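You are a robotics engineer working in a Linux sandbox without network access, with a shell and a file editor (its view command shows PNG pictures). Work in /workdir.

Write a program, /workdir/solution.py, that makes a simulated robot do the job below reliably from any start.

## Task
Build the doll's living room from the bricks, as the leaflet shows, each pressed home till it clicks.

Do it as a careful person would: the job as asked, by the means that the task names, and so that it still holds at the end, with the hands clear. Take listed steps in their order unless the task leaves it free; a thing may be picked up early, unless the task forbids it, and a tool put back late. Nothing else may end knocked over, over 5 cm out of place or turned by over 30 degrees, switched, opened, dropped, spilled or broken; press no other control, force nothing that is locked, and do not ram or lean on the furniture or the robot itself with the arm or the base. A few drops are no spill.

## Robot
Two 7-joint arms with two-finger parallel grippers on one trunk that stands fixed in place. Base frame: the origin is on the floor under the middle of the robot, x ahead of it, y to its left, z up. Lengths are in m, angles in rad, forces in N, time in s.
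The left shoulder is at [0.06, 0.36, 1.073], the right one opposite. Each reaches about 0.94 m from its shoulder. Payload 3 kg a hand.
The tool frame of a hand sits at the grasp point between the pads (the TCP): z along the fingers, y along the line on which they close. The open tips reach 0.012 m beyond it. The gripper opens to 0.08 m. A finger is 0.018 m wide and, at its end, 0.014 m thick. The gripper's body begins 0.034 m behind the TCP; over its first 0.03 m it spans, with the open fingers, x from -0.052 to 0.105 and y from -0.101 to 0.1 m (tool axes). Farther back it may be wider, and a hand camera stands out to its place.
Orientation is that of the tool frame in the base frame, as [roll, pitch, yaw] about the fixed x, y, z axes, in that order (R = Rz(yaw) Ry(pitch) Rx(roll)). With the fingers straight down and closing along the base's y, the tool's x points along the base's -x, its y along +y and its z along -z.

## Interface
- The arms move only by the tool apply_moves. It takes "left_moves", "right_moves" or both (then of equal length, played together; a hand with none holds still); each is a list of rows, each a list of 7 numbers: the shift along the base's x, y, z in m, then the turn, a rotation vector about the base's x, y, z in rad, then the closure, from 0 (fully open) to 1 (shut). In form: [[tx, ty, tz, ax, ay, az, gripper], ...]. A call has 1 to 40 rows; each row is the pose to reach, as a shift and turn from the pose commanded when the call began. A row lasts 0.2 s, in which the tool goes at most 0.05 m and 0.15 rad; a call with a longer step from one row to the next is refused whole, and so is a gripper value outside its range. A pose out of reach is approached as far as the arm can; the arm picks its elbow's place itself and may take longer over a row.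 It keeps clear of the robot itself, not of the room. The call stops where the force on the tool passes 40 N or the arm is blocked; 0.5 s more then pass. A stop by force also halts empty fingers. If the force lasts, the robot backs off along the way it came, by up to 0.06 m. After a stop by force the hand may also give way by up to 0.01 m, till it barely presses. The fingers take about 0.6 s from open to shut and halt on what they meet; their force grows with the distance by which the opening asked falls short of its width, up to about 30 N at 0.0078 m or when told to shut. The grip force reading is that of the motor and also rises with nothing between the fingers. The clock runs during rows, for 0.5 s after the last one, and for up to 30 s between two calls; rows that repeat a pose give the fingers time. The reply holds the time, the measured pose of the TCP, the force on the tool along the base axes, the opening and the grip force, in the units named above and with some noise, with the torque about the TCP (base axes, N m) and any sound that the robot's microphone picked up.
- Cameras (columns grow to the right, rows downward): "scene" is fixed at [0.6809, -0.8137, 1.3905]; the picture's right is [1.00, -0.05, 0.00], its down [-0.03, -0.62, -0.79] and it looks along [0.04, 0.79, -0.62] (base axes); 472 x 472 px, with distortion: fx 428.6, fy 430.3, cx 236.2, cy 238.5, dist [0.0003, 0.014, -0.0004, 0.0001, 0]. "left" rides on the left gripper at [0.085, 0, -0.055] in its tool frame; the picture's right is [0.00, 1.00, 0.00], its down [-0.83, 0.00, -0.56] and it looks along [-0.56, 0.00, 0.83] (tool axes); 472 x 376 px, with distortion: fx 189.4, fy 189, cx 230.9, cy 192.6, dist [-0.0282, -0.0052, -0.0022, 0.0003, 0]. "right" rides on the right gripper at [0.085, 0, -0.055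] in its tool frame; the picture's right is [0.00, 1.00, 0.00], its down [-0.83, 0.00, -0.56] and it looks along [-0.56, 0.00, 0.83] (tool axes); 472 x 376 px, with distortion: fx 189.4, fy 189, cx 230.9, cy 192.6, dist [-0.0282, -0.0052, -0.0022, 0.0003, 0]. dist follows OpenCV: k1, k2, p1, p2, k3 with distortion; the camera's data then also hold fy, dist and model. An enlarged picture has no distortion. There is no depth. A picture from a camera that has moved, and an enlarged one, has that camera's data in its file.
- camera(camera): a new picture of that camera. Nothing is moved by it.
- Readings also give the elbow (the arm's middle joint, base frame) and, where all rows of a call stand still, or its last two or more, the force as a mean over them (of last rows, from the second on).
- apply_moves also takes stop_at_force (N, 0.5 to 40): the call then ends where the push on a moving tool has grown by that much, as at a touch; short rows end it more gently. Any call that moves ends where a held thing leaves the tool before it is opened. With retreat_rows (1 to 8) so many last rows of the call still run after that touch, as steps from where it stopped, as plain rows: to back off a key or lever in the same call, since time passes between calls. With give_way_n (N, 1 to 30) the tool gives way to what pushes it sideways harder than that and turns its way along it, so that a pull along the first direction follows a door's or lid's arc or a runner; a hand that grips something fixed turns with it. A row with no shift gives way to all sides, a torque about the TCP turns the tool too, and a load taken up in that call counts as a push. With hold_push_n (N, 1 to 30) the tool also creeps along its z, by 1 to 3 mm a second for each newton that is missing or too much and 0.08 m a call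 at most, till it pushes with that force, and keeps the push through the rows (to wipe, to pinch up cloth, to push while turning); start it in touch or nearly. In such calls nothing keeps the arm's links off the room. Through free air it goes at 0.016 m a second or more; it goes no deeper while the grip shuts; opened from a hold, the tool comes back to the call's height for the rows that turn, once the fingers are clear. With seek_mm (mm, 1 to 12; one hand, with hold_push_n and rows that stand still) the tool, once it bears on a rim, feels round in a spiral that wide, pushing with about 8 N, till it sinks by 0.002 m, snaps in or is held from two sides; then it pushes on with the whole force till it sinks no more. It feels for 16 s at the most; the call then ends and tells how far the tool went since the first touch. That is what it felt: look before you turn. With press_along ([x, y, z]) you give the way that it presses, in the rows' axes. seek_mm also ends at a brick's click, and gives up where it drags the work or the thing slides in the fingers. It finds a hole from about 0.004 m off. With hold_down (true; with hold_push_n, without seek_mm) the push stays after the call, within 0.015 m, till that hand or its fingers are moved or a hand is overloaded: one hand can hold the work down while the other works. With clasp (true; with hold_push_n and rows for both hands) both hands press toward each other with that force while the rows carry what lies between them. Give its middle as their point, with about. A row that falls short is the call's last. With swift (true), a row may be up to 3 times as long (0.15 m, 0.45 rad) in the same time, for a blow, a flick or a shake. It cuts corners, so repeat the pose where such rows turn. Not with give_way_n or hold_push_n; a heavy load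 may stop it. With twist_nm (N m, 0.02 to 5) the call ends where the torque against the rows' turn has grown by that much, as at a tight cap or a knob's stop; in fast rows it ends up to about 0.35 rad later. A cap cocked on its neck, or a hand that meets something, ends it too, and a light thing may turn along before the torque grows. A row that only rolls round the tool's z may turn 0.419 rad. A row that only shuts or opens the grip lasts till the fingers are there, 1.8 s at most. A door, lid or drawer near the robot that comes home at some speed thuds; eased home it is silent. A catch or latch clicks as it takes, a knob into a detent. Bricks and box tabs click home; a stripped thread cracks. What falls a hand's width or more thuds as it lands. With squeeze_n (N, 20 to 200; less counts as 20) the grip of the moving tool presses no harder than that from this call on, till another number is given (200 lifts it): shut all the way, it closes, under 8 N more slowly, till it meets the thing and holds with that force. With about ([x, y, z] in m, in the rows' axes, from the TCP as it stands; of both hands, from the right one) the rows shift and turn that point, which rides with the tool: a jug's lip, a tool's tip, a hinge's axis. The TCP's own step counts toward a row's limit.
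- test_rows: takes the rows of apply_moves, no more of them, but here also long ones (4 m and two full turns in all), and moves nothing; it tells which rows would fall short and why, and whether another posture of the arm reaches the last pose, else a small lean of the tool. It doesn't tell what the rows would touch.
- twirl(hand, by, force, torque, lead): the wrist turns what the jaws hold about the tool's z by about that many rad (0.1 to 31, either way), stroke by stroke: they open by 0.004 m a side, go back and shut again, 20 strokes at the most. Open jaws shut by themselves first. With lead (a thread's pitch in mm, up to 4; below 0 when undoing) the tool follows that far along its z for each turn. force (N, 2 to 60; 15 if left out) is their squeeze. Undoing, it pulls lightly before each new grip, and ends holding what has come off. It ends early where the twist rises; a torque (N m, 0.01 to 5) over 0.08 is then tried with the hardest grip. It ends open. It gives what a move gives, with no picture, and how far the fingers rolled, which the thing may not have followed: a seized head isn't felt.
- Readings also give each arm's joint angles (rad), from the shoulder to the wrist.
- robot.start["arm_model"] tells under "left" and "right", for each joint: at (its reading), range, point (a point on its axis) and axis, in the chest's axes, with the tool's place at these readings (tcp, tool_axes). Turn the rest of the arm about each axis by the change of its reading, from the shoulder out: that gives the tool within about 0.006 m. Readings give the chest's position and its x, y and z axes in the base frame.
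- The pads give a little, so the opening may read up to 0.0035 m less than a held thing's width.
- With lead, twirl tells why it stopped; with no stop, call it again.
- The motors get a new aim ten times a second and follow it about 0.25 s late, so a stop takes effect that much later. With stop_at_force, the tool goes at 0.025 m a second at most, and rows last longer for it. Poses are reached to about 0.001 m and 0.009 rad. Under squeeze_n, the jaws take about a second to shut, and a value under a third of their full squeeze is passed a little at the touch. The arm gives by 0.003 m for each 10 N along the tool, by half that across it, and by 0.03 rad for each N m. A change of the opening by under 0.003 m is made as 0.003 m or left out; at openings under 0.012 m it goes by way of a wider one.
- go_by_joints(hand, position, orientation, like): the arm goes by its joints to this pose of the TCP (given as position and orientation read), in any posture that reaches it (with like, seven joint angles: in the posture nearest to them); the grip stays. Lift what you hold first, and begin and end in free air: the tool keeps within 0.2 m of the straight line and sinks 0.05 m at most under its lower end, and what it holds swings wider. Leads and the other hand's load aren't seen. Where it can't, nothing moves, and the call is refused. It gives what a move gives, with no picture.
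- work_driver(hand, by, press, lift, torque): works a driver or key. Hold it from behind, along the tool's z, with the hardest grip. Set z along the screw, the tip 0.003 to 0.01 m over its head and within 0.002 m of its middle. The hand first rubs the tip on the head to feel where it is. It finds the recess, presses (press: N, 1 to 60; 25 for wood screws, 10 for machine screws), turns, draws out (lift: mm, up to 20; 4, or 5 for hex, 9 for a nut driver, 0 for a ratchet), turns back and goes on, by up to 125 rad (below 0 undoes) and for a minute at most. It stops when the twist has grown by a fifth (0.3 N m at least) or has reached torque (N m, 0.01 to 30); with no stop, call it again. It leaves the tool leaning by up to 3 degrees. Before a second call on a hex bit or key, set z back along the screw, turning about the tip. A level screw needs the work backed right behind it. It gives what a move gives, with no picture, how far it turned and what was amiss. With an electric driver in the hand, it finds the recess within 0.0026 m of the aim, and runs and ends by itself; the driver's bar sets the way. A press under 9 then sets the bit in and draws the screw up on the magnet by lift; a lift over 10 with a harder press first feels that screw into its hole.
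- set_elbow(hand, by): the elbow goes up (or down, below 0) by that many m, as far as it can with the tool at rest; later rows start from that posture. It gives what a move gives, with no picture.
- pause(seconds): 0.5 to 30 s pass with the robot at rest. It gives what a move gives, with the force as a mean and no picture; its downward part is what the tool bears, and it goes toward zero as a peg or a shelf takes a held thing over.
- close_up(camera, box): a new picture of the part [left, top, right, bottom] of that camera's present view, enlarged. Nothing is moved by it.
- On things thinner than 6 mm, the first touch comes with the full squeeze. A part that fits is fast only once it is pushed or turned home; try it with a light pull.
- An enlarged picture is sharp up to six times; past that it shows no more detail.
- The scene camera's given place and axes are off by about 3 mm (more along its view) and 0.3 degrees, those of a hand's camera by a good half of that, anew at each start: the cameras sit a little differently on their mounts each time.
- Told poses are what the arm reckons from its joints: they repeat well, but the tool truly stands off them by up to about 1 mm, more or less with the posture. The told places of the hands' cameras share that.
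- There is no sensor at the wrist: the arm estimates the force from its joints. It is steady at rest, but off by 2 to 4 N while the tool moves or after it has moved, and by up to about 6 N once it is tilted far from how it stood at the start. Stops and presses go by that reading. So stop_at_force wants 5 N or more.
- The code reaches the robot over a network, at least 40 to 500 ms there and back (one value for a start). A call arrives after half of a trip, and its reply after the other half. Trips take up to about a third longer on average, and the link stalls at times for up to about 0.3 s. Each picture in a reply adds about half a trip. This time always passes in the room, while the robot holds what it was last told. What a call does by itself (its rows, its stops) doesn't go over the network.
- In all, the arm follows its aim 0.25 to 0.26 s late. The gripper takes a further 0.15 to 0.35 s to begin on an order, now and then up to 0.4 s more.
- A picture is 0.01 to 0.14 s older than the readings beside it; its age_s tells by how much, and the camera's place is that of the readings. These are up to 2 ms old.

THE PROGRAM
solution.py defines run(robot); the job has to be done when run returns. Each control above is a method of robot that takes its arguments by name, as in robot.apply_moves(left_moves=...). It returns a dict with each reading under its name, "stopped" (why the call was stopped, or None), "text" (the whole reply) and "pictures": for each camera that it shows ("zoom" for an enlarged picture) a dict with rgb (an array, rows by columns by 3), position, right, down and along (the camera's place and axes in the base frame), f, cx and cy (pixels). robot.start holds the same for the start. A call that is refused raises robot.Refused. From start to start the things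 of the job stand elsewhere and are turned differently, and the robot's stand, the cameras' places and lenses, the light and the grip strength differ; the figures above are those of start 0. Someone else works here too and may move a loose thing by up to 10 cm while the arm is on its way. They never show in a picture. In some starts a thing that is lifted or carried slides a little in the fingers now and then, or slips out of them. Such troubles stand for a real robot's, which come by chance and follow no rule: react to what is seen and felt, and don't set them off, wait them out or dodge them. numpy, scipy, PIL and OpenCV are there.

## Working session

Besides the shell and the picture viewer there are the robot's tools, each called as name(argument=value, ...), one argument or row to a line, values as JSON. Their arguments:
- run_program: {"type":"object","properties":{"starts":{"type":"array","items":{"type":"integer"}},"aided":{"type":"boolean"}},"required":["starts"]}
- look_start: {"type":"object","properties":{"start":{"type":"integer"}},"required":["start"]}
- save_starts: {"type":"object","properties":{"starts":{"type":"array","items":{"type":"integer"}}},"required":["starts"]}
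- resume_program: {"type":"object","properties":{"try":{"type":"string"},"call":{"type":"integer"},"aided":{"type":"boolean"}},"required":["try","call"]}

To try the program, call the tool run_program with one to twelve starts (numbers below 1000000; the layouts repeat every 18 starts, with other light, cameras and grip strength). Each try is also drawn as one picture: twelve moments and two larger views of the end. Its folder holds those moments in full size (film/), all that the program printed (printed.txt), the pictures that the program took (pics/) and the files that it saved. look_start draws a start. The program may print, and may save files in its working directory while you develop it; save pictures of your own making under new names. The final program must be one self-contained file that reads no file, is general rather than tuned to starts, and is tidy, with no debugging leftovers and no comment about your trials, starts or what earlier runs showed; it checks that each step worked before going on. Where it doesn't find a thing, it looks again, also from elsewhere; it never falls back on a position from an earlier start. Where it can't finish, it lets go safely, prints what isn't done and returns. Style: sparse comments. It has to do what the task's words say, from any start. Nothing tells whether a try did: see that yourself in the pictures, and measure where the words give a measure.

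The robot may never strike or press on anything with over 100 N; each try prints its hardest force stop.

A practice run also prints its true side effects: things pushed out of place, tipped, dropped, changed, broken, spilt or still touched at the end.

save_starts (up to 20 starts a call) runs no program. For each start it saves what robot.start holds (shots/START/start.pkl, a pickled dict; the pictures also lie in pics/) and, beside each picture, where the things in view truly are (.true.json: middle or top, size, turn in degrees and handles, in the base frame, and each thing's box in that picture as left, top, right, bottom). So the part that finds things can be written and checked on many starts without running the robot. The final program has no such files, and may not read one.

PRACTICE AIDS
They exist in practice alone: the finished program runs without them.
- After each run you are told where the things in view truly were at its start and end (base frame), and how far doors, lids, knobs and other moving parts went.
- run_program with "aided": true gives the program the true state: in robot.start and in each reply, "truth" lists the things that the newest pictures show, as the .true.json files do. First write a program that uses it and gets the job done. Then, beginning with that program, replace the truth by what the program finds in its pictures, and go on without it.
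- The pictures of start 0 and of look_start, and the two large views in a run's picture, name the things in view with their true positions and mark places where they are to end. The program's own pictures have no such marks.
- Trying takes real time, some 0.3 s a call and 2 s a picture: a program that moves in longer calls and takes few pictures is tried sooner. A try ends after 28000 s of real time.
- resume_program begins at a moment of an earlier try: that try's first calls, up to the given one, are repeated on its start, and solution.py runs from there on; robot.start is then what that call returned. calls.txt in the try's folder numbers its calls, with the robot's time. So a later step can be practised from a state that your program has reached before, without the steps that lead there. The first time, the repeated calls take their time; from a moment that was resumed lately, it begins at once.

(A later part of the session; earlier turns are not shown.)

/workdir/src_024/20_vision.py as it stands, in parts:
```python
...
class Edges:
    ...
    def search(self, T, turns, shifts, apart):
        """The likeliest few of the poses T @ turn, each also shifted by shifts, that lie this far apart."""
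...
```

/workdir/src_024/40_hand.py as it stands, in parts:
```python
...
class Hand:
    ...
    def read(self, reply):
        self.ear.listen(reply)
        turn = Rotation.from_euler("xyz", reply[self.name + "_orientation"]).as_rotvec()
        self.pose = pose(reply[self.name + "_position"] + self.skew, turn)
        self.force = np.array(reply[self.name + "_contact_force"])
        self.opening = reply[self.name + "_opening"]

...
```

View /workdir/v/b.png

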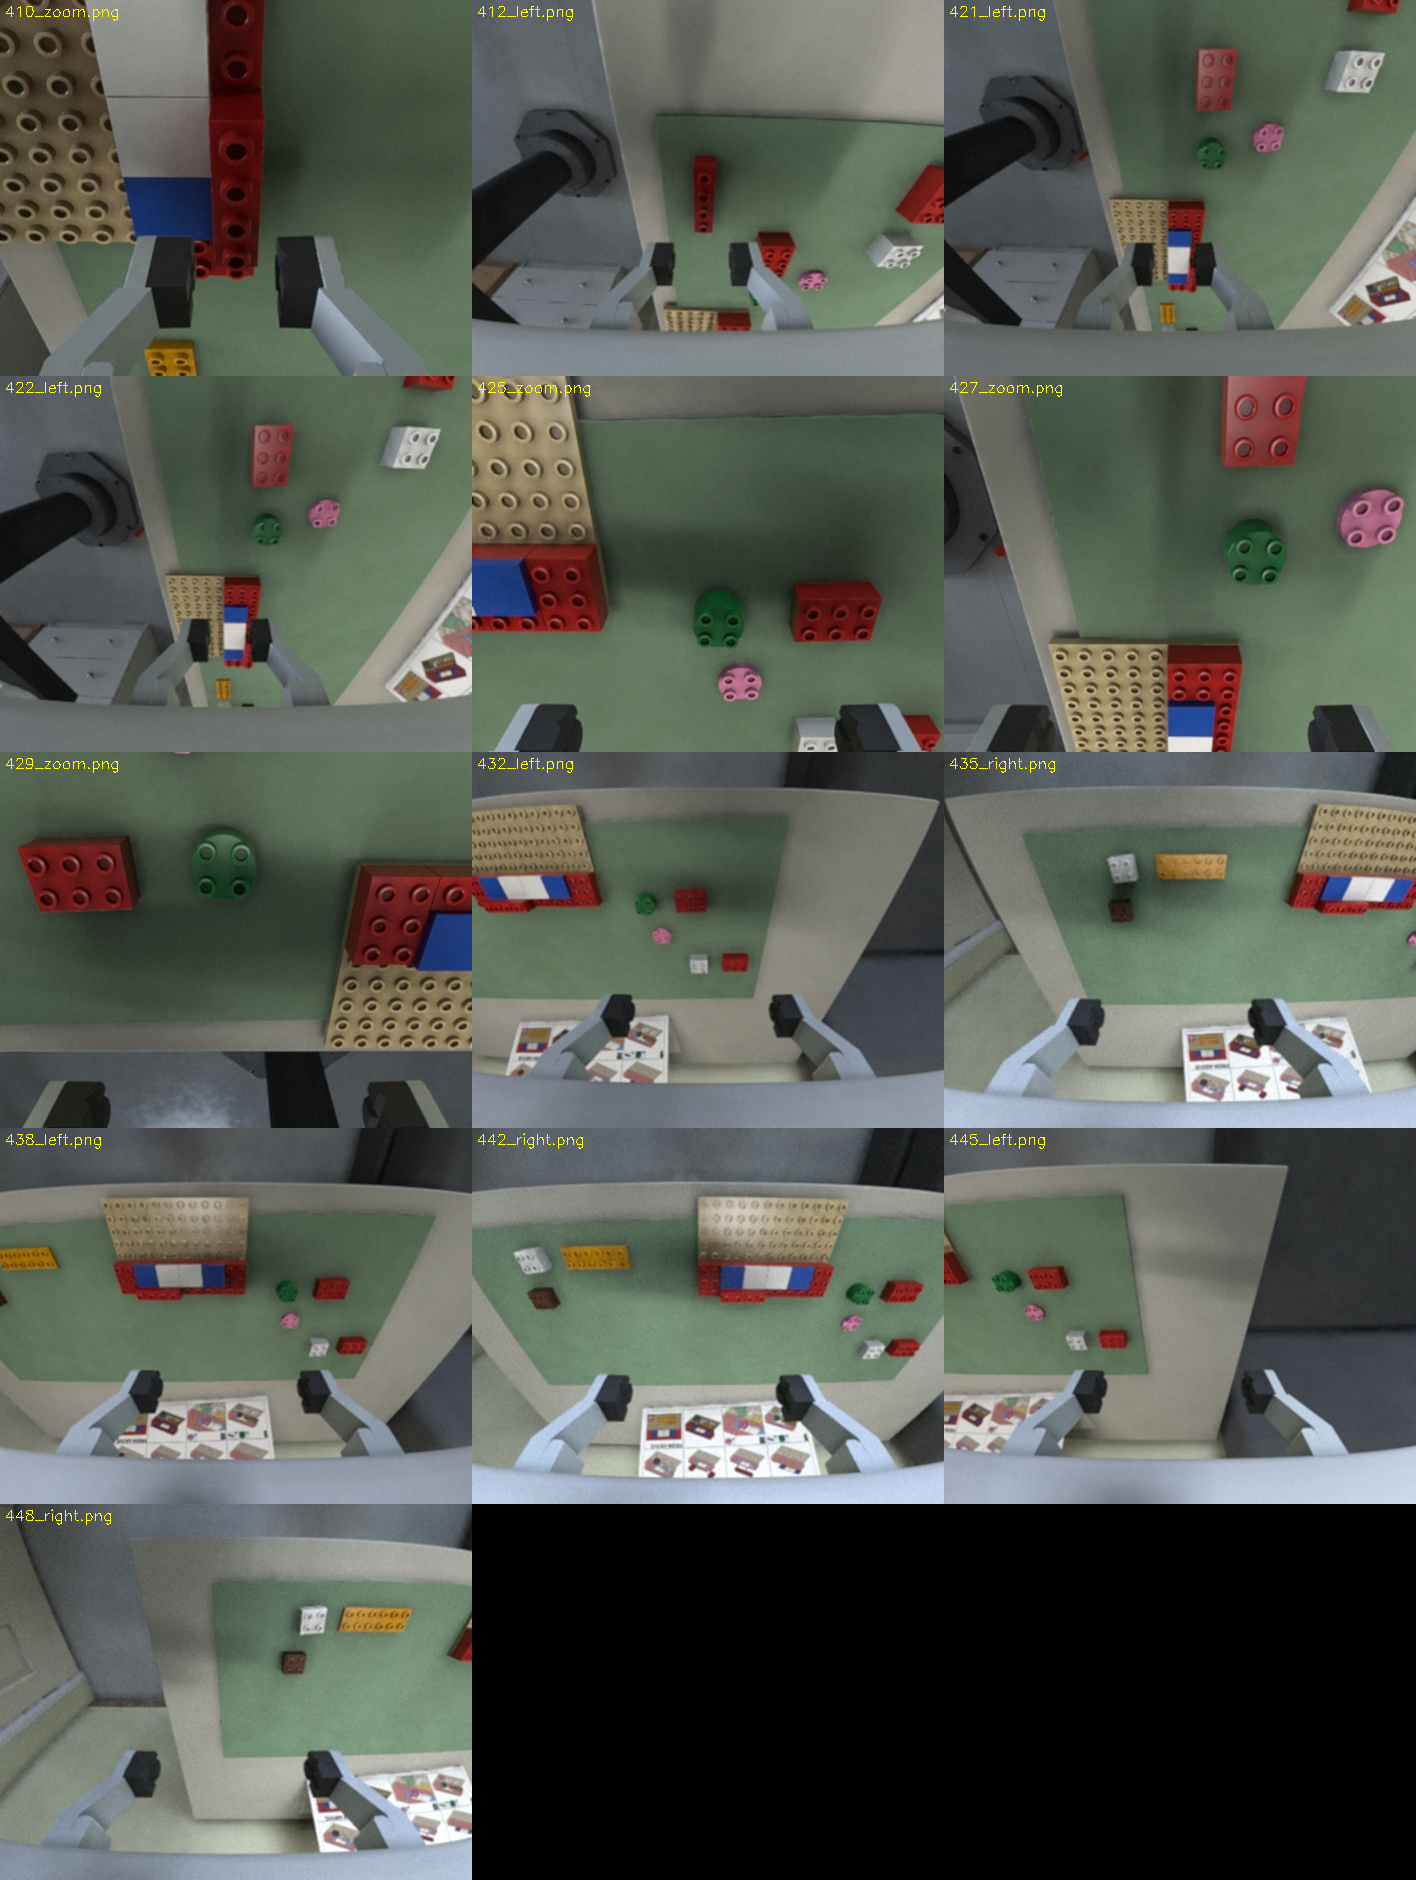

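```bash
cd /workdir && cat build.sh; ls; ls runs | sed 's/_start.*//' | sort | uniq -c | tr '\n' ' '; echo; head -c 3500 runs/022_start4*/printed.txt | head -60
```

```text
#!/bin/bash
cd /workdir
python3 - <<'P'
import glob
open('lib.py','w').write('\n\n\n'.join(open(f).read().strip('\n') for f in sorted(glob.glob('src/*.py')))+'\n')
P
if [ "$1" = final ]; then cp lib.py solution.py; else cat lib.py debug_tail.py > solution.py; fi
python3 -c "import solution"
bench.py
brief.py
build.sh
cases.py
dbg.py
debug_tail.py
ed.py
endsheet.py
exp_base.py
exp_flip.py
exp_side.py
exp_under.py
final_024.py
fix.pkl
hs.py
hunt.py
ids.py
lab.py
lay.py
lg.sh
lib.py
mis.py
mont.py
pics
rehunt.py
rp.py
runs
seat.py
sheet.py
shots
showlog.py
solution.py
src
src_010
src_011
src_013
src_016
src_021
src_022
src_023
src_024
start0
t1.py
t10.py
t11.py
t12.py
t13.py
t14.py
t15.py
t16.py
t17.py
t18.py
t19.py
t2.py
t20.py
t21.py
t3.py
t4.py
t5.py
t6.py
t7.py
t8.py
t9.py
u.py
v
      1 002       1 003       1 004       1 005       1 006       1 007       3 008       1 009       4 010       6 011       1 012      12 013       1 014       4 015      12 016       3 020      12 021      12 022       4 023      12 024       6 025 
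==> runs/022_start412/printed.txt <==
trying again: injected drop
trying again: injected drop
trying again: injected drop
trying again: injected drop
trying again: injected drop
trying again: injected drop
trying again: injected drop
trying again: injected drop
trying again: injected drop
trying again: injected drop
trying again: injected drop
trying again: injected drop
the living room is built
clicks 20 pulled [-0.018 -0.001  0.   ]
sim 2553 real 4968

==> runs/022_start413/printed.txt <==
trying again: injected drop
trying again: injected drop
trying again: injected drop
trying again: injected drop
trying again: injected drop
trying again: injected drop
trying again: injected drop
trying again: injected drop
trying again: injected drop
trying again: injected drop
the living room is built
clicks 20 pulled [-0.021 -0.006  0.   ]
sim 2464 real 5357

==> runs/022_start414/printed.txt <==
trying again: the base plate has moved
trying again: injected drop
trying again: injected drop
trying again: injected drop
trying again: injected drop
trying again: injected drop
trying again: injected drop
trying again: injected drop
trying again: injected drop
trying again: injected drop
trying again: injected drop
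trying again: injected drop
trying again: stopped in row 3 (left hand): the held thing left the tool; the commanded pose is now the measured one
trying again: the grip on the green round brick missed
trying again: the grip on the green round brick missed
trying again: the grip on the green round brick missed
trying again: the grip on the green round brick missed
trying again: injected drop
the living room is built
clicks 20 pulled [-0.059  0.039  0.   ]
sim 2487 real 5067

==> runs/022_start415/printed.txt <==
trying again: injected drop
trying again: injected drop
trying again: injected drop
trying again: injected drop
```

```bash
cd /workdir && grep -c "left the tool" runs/*/printed.txt | grep -v ":0"; ls dbg* debug* 2>/dev/null; cat shots/0/pics/*scene.true.json 2>/dev/null | head -c 1200
```

```text
runs/011_start102/printed.txt:1
runs/013_start108/printed.txt:1
runs/013_start115/printed.txt:2
runs/013_start117/printed.txt:2
runs/015_start108/printed.txt:1
runs/015_start111/printed.txt:1
runs/016_start201/printed.txt:2
runs/016_start206/printed.txt:3
runs/016_start208/printed.txt:1
runs/016_start209/printed.txt:2
runs/016_start210/printed.txt:3
runs/021_start401/printed.txt:2
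runs/021_start402/printed.txt:2
runs/021_start407/printed.txt:3
runs/021_start409/printed.txt:1
runs/022_start414/printed.txt:1
runs/022_start417/printed.txt:2
runs/022_start420/printed.txt:1
runs/022_start423/printed.txt:1
runs/023_start402/printed.txt:2
runs/023_start423/printed.txt:2
runs/024_start503/printed.txt:1
runs/024_start509/printed.txt:2
runs/025_start514/printed.txt:2
runs/025_start515/printed.txt:1
runs/025_start516/printed.txt:2
runs/025_start517/printed.txt:2
dbg.py
debug_tail.py
{"time_s": 0.0, "things": [{"name": "beige base plate", "centre": [0.751, -0.018, 0.751], "size": [0.192, 0.128, 0.011], "yaw": -88.0, "tilt": 0, "foot_top_z": [0.746, 0.757], "box": [220, 216, 282, 272]}, {"name": "red two-by-three brick", "centre": [0.859, 0.352, 0.758], "size": [0.048, 0.032, 0.023], "yaw": -88.0, "tilt": 0, "foot_top_z": [0.746, 0.769], "box": [269, 156, 282, 170]}, {"name": "red two-by-three brick", "centre": [0.738, 0.344, 0.758], "size": [0.048, 0.032, 0.023], "yaw": 94.0, "tilt": 0, "foot_top_z": [0.746, 0.769], "box": [230, 158, 242, 171]}, {"name": "red two-by-three brick", "centre": [0.759, -0.189, 0.758], "size": [0.048, 0.032, 0.023], "yaw": 90.0, "tilt": 0, "foot_top_z": [0.746, 0.769], "box": [250, 279, 268, 303]}, {"name": "red two-by-three brick", "centre": [0.707, -0.38, 0.758], "size": [0.048, 0.032, 0.023], "yaw": 91.0, "tilt": 0, "foot_top_z": [0.746, 0.769], "box": [228, 357, 249, 389]}, {"name": "red two-by-three brick", "centre": [0.824, -0.187, 0.758], "size": [0.048, 0.032, 0.023], "yaw": -88.0, "tilt": 0, "foot_top_z": [0.746, 0.769], "box": [281, 277, 301, 302]}, {"name": "red two-by-three brick", "centre": [0.737, 0.268, 0.758], "size":
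```

```bash
cd /workdir && cat debug_tail.py; ls runs/022_start414 | head -20; cat showlog.py lg.sh brief.py | head -60
```

```text
import time as _time, pickle as _pickle, traceback as _tb
_LOG = []
_STATE = []
_T = [0.0, 0]
def _log(*a):
    _LOG.append('%6.1f #%d ' % (_T[0], _T[1]) + ' '.join(str(x) for x in a))
def _six(T):
    return '[%s | %s]' % (' '.join('%.2f' % v for v in T[:3, 3] * 1000), ' '.join('%.2f' % v for v in np.degrees(turn_of(T))))
class _Spy:
    def __init__(self, robot):
        self._r = robot; self.start = robot.start; self.Refused = robot.Refused
    def __getattr__(self, name):
        f = getattr(self._r, name)
        def g(**kw):
            r = f(**kw); _T[1] += 1
            _T[0] = r.get('time_s', _T[0])
            extra = [l for l in r['text'].split('\n') if l.startswith(('heard', 'stopped')) or 'short' in l or 'reach' in l]
            if name == 'apply_moves':
                h = 'left' if 'left_moves' in kw else 'right'; rows = kw[h + '_moves']
                _log('  mv', h[0], len(rows), np.round(np.array(rows[-1][:3]) * 1000, 1), np.round(np.degrees(rows[-1][3:6]), 1), '->', r[h + '_position'], 'F', r[h + '_contact_force'], 'o', r[h + '_opening'], r[h + '_grasp_force'], {k: v for k, v in kw.items() if 'moves' not in k} or '', extra or '')
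            else:
                _log('  ' + name, kw, extra or '')
            return r
        return g
_fit = fit
def fit(view, parts, guess, sigma, *a, **k):
    T, s = _fit(view, parts, guess, sigma, *a, **k)
    import sys
    who = sys._getframe(1).f_code.co_name
    if who not in ('identify', 'find'): _log('    fit', who, parts[0][0].name, _six(inverse(guess) @ T), '%.2f' % s)
    return T, s
_cm = colour_misfit
def colour_misfit(*a):
    v = _cm(*a); _log('    misfit %.4f' % v); return v
_sm = solve_mount
def solve_mount(*a):
    v = _sm(*a); _log('    mount', _six(v[0]), '%.2f' % v[1], 'floor %.4f' % a[2]); return v
def _wrap(cls, name, before=None, after=None):
    f = getattr(cls, name)
    def g(self, *a, **k):
        if before: _log(name, before(self, *a))
        try:
            v = f(self, *a, **k)
        except Setback as e:
            if not hasattr(e, 'told'): e.told = 1; _log('SETBACK in', name, e)
            raise
        if after: _log('   ', name, '=>', after(self, v, *a))
        return v
    setattr(cls, name, g)
_wrap(Builder, 'add', lambda s, k, seat: '======== %d %s %s' % (20 - len(s.todo), k.name, _six(seat)))
_wrap(Builder, 'pick', lambda s, k, g: '%s %s cost %.2f final %s gap %.3f heading %.0f tilt %.0f' % (g.hand.name, _six(g.piece.T), g.cost, g.final, g.gap, np.degrees(g.hand.heading(g.tool)), np.degrees(tilt_of(g.tool @ DOWN))))
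_wrap(Builder, 'slide_plate', lambda s, v: '%s from %s' % (v, _six(s.scene.plate)), lambda s, r, v: _six(s.scene.plate))
for _n in ('turn_over', 'reopen', 'put_down', 'set_on', 'recover', 'calibrate', 'take_stock', 'retrieve', 'clear_away', 'make_fast', 'check_model', 'survey', 'withdraw'): _wrap(Builder, _n, lambda s, *a: '')
_wrap(Hand, 'seek', lambda s: '', lambda s, v: v)
_wrap(Hand, 'press', lambda s, *a: str(a), lambda s, v, *a: v)
_wrap(Scene, 'see_load', None, lambda s, v, h, view: '%s %s' % (v, _six(grip_on(h.load.kind) @ h.load.T)))
_wrap(Builder, 'line_up', None, lambda s, v, h, f: 'off ' + _six(inverse(s.scene.plate @ f) @ h.pose @ h.load.T))
_wrap(Builder, 'contact', None, lambda s, v, *a: v[0].name + _six(v[1] @ DOWN))
_wrap(Scene, 'see_seat', None, lambda s, v, *a: None if v is None else _six(v))
_wrap(Scene, 'identify', None, lambda s, v, h, view, p: '%s %.0f %.0f %.0f z %.1f d %.1f %.2f' % (v[0].kind.name, v[0].T[0, 3] * 1000, v[0].T[1, 3] * 1000, np.degrees(yaw_of(v[0].T)), (v[0].T[2, 3] - s.floor) * 1000, apart(p.T, v[0].T) * 1000, v[1]))
_wrap(Builder, 'locate', lambda s, k, p: '%s %s' % (k.name, p.round(3)), lambda s, v, *a: v and _six(v.T))
_wrap(Builder, 'any_grasp', None, lambda s, g, p: g and '%s cost %.2f w %.3f gap %.3f heading %.0f lean %.0f held %s' % (g.hand.name, g.cost, g.width, g.gap, np.degrees(g.hand.heading(g.tool)), np.degrees(np.arcsin(g.tool[2, 0])), _six(inverse(g.tool) @ p.T)))
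_wrap(Builder, 'counter_grasp', None, lambda s, g, *a: '%s cost %.2f w %.3f heading %.0f held %s' % (g.hand.name, g.cost, g.width, np.degrees(g.hand.heading(g.tool)), _six(inverse(g.piece.T) @ g.tool @ DOWN)))
_wrap(Scene, 'see_shift', None, lambda s, v, *a: (v * 1000).round(1))
_HUNTS = []
_find = Hunt.find
def _find2(self):
    t = _time.time(); v = _find(self); _log('    hunt', _six(v[0]), 'tilt %.0f z %.1f score %.2f worth %.2f t %.0f' % (np.degrees(tilt_of(v[0])), (v[0][2, 3] - self.floor) * 1000, v[1], v[2], _time.time() - t))
    _HUNTS.append(dict(calls=[s['call'] for s in _STATE[-3:]], kind=self.kind.name, place=self.place, found=v)); return v
Hunt.find = _find2
INJECT = 0.8
_RNG = np.random.default_rng()
_bring = Builder.bring
_DONE = {}
def _bring2(self, hand, seat):
    n = len(self.todo)
    if _DONE.get(n, 0) < 1 and _RNG.random() < INJECT * (0.25 if n > 14 else 0.6):
        _DONE[n] = _DONE.get(n, 0) + 1
        kind, held, width = hand.load
        frame = self.way_round(hand, kind, seat, inverse(held), width + 0.008)
        goal = raised(self.hovering(hand, frame), self.safe_height(hand))
        hand.rise(self.safe_height(hand))
        mode = _RNG.choice(['path', 'seat', 'any', 'tilt'], p=[0.4, 0.1, 0.3, 0.2] if kind.height == BRICK else [0.5, 0.15, 0.35, 0])
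        if mode == 'any':
            goal = hand.within_reach(level((*carry(self.scene.plate, (_RNG.uniform(max(-0.075, 0.69 - self.scene.plate[0, 3]), 0.075), hand.side * _RNG.uniform(-0.03, 0.11), 0))[:2], goal[2, 3]), -hand.side * _RNG.uniform(0, 3)) @ DOWN)
        if mode == 'tilt':
            goal = upright((0.8, 0.2 * hand.side, self.scene.floor + 0.075), -hand.side * _RNG.uniform(1.9, 2.6)) @ pose(turn=(0, 1.1, 0))
            goal = hand.within_reach(goal); hand.travel(raised(goal, self.scene.floor + 0.15), self.scene.floor + 0.15)
        poses = hand.path(goal, 0.04)
        far = [i for i, T in enumerate(poses) if apart(T, goal) < 0.16]
        cut = len(poses) - 1 if mode != 'path' else max(_RNG.choice(far) - 2, 0)
        poses = (poses + [goal] * 3)[:cut + 4]
        if len(poses) > 22:
            hand.play(poses[:-12]); cut -= len(poses) - 12; poses = poses[-12:]
        rows = [[*(T[:3, 3] - hand.aim[:3, 3]), *turn_of(T @ inverse(hand.aim)), 1 if i < cut else 1 - min(width + 0.014, 0.08) / FULL_GAP] for i, T in enumerate(poses)]
        hand.read(hand.robot.apply_moves(**{hand.name + '_moves': np.array(rows).tolist()}))
        hand.aim = hand.pose; hand.set_gap(0)
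        _log('INJECTED', mode)
        raise Setback('injected drop')
    _DONE[n] = 1
    return _bring(self, hand, seat)
Builder.bring = _bring2
_mend = Builder.mend
_MISS = _RNG.integers(0, 60)
def _mend2(self):
    if INJECT and len(self.todo) == _MISS:
        _log('INJECTED missed click'); self.ear.fast -= 1
    _mend(self)
Builder.mend = _mend2
_look = Hand.look
_B = []
def _look2(self, *a, **k):
    v = _look(self, *a, **k); s = _B[0].scene
    _STATE.append(dict(call=_T[1], hand=self.name, fix=self.fix, lift=self.lift, pose=self.pose, opening=self.opening, balance=self.balance, load=self.load and (self.load.kind.name, *self.load[1:]), plate=s.plate, floor=s.floor, mat=s.mat, n=len(s.parts), loose=[(p.kind.name, *p[1:]) for p in s.loose]))
    return v
Hand.look = _look2
_init = Builder.__init__
def _init2(self, robot):
    _B.append(self); _init(self, robot)
Builder.__init__ = _init2
_run = run
def run(robot):
    np.set_printoptions(suppress=True, linewidth=200)
    t = _time.time()
    try:
        _run(_Spy(robot))
    except Exception:
        _log(_tb.format_exc()); print(_tb.format_exc()[-500:])
    print('clicks', _B[0].ear.fast, 'pulled', _B[0].pulled.round(3))
    open('log.txt', 'w').write('\n'.join(_LOG) + '\n'); _pickle.dump(_STATE, open('state.pkl', 'wb')); _pickle.dump(_HUNTS, open('hunts.pkl', 'wb'))
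    print('sim %.0f real %.0f' % (_T[0], _time.time() - t))
calls.txt
film
film.png
hunts.pkl
log.txt
pics
printed.txt
solution.py
state.pkl
import pickle,sys,numpy as np
from PIL import Image
def grid(ims,out,cols=4,scale=1):
    ims=[Image.fromarray(i) for i in ims]
    ims=[i.resize((int(i.width*scale),int(i.height*scale)),Image.LANCZOS) for i in ims]
    w=max(i.width for i in ims);h=max(i.height for i in ims)
    M=Image.new('RGB',(w*min(cols,len(ims)),h*((len(ims)+cols-1)//cols)))
    for k,i in enumerate(ims): M.paste(i,((k%cols)*w,(k//cols)*h))
    M.save(out)
#!/bin/bash
awk -v a=$2 -v b=$3 '{n=substr($2,2)+0} n>=a && n<=b' /workdir/runs/$1/log.txt | sed 's/-0\. /0 /g; s/{.stop_at_force.: 7}/G/; s/stopped in row.*as much as was asked.*/TOUCH/; s/  */ /g' | cut -c1-${4:-150}
import sys,re
for run in sys.argv[1:]:
    L=open(f'/workdir/runs/{run}/log.txt').read().split('\n'); out=[]; cur=''; pressing=False
    for l in L:
        m=re.match(r'\s*([\d.]+) #(\d+) (.*)',l)
        if not m: continue
        t,c,r=m.groups(); r=r.strip()
        if r.startswith('add ====='): out.append(cur); cur='#%s %s'%(c,r[13:r.index('[')])
        elif r.startswith('pick'): cur+=r.split()[1][0].upper()+('' if 'True' in r else '(lean)')+' '
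        elif r.startswith(('slide_plate [','put_down','take_off','clear_away','reopen','seek =>')): cur+='<%s #%s> '%(r[:26].strip(),c)
        elif r.startswith('SETBACK'): cur+='<<%s #%s>> '%(r[11:],c)
        elif r.startswith('fit'):
            s=float(r.split()[-1])
            if s<0.75: cur+='%s:%.2f#%s '%(r.split()[1][-5:],s,c)
        elif r.startswith('close_up'): cur+='z'
        elif r.startswith('see_load =>'): load=r[r.index('['):]
        elif r.startswith('line_up =>'): off=r[15:]
        elif r.startswith('press ('): pressing=True; cur+=' '+(off if 'off' in dir() else '')+' P['; off=''
        elif r.startswith('press =>'): pressing=False; cur+='] '
        elif pressing and r.startswith('mv'):
            z=re.search(r'-> \[.*?, .*?, (.*?)\] F \[(.*?), (.*?), (.*?)\]',r); cur+='%.1f/%.0f%s '%(float(z[1])*1000-745.8,float(z[4]),'!'*r.count('click'))
        elif r.startswith('see_seat =>'): cur+='S'+r[12:]+' '
        elif 'heard' in r or ('stopped' in r and 'as much as' not in r): cur+='{%s #%s} '%(r[r.rindex('[',0,r.index('heard' if 'heard' in r else 'stopped')):][:110],c)
    out.append(cur); print(run); print('\n'.join(out))
```

```bash
cd /workdir && cat > drops.py <<'E'
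import re,glob,numpy as np
np.set_printoptions(suppress=True,precision=0)
nat=[];inj=[]
for f in sorted(glob.glob('runs/0[12]*/log.txt')):
    L=open(f).read().split('\n'); kind=''
    for i,l in enumerate(L):
        if 'add ====' in l: kind=l[l.index('========')+9:l.index('[')]
        natural='  mv' in l and 'left the tool' in l
        if natural or ('INJECTED' in l and ('path' in l or 'seat' in l or 'any' in l)):
            j=i
            while '  mv' not in L[j]: j-=1
            p=np.array(eval(re.search(r'-> (\[.*?\])',L[j])[1]))*1000
            q=None
            for m in L[i+1:i+400]:
                if 'locate =>' in m and '[' in m:
                    q=np.array([float(v) for v in m[m.index('[')+1:m.index('|')].split()]); break
                if 'add ====' in m: break
            if natural: print(f[5:17],kind,'rows',re.search(r'mv (\w \d+ \[.*?\])',L[j])[1],re.search(r'row \d+',l)[0],'at',p,'d',None if q is None else (q-p)[:2], 'thud' in ' '.join(L[i:i+4]))
            if q is not None: (nat if natural else inj).append(np.linalg.norm((q-p)[:2]))
for n,a in (('natural',nat),('injected',inj)): print(n,len(a),np.percentile(a,[25,50,75,90,95,100]))
E
python3 drops.py
```

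```text
011_start102 3 red 2x3 brick  rows l 13 [ -25.  -314.5    0.8] row 4 at [753. 344. 807.] d None False
013_start108 6 white tile  rows r 10 [-36.8 293.8   0.1] row 8 at [733. -39. 803.] d None False
013_start115 7 white tile  rows r 13 [-110.5  340.4    0.2] row 6 at [ 788. -225.  807.] d None False
013_start115 15 white 2x2 brick  rows r 9 [  8.6 277.6   0.9] row 3 at [ 704. -253.  828.] d None False
013_start117 11 red 1x4 brick  rows l 9 [  49.4 -263.3    0. ] row 7 at [729.  86. 826.] d None False
013_start117 14 brown 2x2 brick  rows r 1 [0.9 1.6 4.3] row 1 at [ 673. -129.  830.] d None False
015_start108 5 red 2x3 brick  rows r 14 [-215.8 -395.    90.1] row 3 at [780. -89. 911.] d None True
015_start111 7 white tile  rows r 14 [-107.6 -422.4   89.1] row 6 at [ 667. -161.  931.] d None True
016_start201 19 pink round plate  rows l 15 [  0.2   0.8 -62.6] row 15 at [688. 217. 770.] d [15. 28.] False
016_start201 19 pink round plate  rows l 1 [  0.    0.  -17.8] row 1 at [684. 292. 827.] d [  9. -40.] False
016_start206 9 blue tile  rows l 1 [  0.    0.  -15.3] row 1 at [766. 388. 811.] d [ -3. -48.] False
016_start206 9 blue tile  rows l 10 [ -27.4 -294.5    0.2] row 10 at [726.  63. 804.] d [ 3. 32.] False
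016_start206 9 blue tile  rows l 5 [ 0.   0.  44.1] row 5 at [752. 392. 805.] d None False
016_start208 0 red 2x3 brick  rows l 7 [-5.9  1.4 85.9] row 7 at [844. 169. 897.] d [-36.   5.] True
016_start209 6 white tile  rows r 8 [-10.5 235.    0.2] row 6 at [732.  -7. 802.] d [ 23. -93.] False
016_start209 6 white tile  rows r 13 [ -12.1 -156.5   19.3] row 5 at [ 822. -232.  810.] d [13. 10.] False
016_start210 9 blue tile  rows l 20 [-5.6  0.   9.6] row 12 at [699. 232. 814.] d [ 1. -0.] False
016_start210 9 blue tile  rows l 12 [  0.2   0.5 -46.3] row 12 at [691. 231. 767.] d [-10.  16.] False
016_start210 9 blue tile  rows l 20 [-23.    0.1   9.6] row 13 at [731. 211. 811.] d None False
021_start401 13 red 2x3 brick  rows r 14 [-104.1  199.9    0.3] row 3 at [ 803. -279.  828.] d [ 10. -19.] False
021_start401 16 white 2x2 brick  rows l 6 [ 0.   0.  60.7] row 6 at [875. 241. 826.] d [ 1. -0.] False
021_start402 7 white tile  rows r 14 [-107.1  327.7    0.1] row 4 at [ 792. -288.  806.] d [ 14. -44.] False
021_start402 16 white 2x2 brick  rows l 6 [  0. 144. -44.] row 3 at [680.  65. 876.] d [  3. -96.] True
021_start407 4 red 2x3 brick  rows l 14 [ -37.4 -300.3   -0.2] row 7 at [762. 280. 808.] d [ 3. 66.] False
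021_start407 11 red 1x4 brick  rows l 9 [-11.3 -12.5  20.3] row 9 at [786. 370. 846.] d [-18. -18.] False
021_start407 12 red 2x3 brick  rows l 1 [  0.    0.  -22.3] row 1 at [707. 236. 828.] d [-1.  1.] False
021_start409 1 red 2x3 brick  rows r 5 [ 0.   0.  42.1] row 5 at [751. -99. 812.] d [-3.  2.] False
022_start414 18 green round brick  rows l 6 [ 0.  0. 61.] row 3 at [820.  51. 799.] d [10.  2.] False
022_start414 18 green round brick  rows l 3 [0. 0. 0.] row 2 at [823.  47. 792.] d [8. 0.] False
022_start417 14 brown 2x2 brick  rows r 6 [ 0.   0.  61.2] row 6 at [ 773. -308.  827.] d [-1.  0.] False
022_start417 16 white 2x2 brick  rows l 16 [-47.9 263.6  19.5] row 15 at [704. 225. 858.] d [-26. -65.] False
022_start420 9 blue tile  rows l 13 [-104.8 -207.5    0.2] row 13 at [701.  43. 804.] d [-1. -0.] False
022_start423 7 white tile  rows l 12 [  0.    0.  184.2] row 9 at [785.  30. 898.] d [-9. -6.] True
023_start402 0 red 1x4 brick  rows l 20 [ 0.1 -0.2 12.1] row 18 at [681. 315. 807.] d [2. 9.] False
023_start402 0 red 1x4 brick  rows l 17 [  0.    0.  -34.1] row 12 at [681. 206. 831.] d [5. 5.] False
023_start423  rows l 10 [  0.    0.2 -37.9] row 7 at [704. 295. 781.] d [-3.  4.] False
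023_start423 0 red 1x4 brick  rows l 20 [  0.3 -12.   10. ] row 15 at [681. 205. 805.] d [-48.  42.] False
natural 27 [ 6. 19. 43. 67. 88. 96.]
injected 231 [  4.  39.  74. 104. 122. 246.]
```

```bash
cd /workdir && cmp solution.py final_024.py && cmp solution.py runs/025_start517/solution.py && cmp solution.py runs/024_start500/solution.py && echo "same file in all tries"; cat runs/024_*/printed.txt runs/025_*/printed.txt | sed -E 's/in row [0-9]+ \((left|right) hand\)//' | sort | uniq -c | sort -rn
```

```text
same file in all tries
     17 the living room is built
     10 trying again: stopped : the held thing left the tool; the commanded pose is now the measured one
      8 trying again: no red 1x4 brick is to be had
      5 trying again: the red 2x3 brick is no longer there
      1 trying again: the white tile does not go onto its studs
      1 trying again: the white 2x2 brick is no longer there
      1 trying again: the red 2x3 brick can't be gripped
      1 trying again: the blue tile does not go onto its studs
      1 trying again: the base plate has moved
      1 stopped: no red 1x4 brick is to be had
      1 not built: red 1x4 brick, red 2x3 brick, red 2x3 brick, brown 2x2 brick, white 2x2 brick, white 2x2 brick, orange 2x6 plate, green round brick, pink round plate
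```

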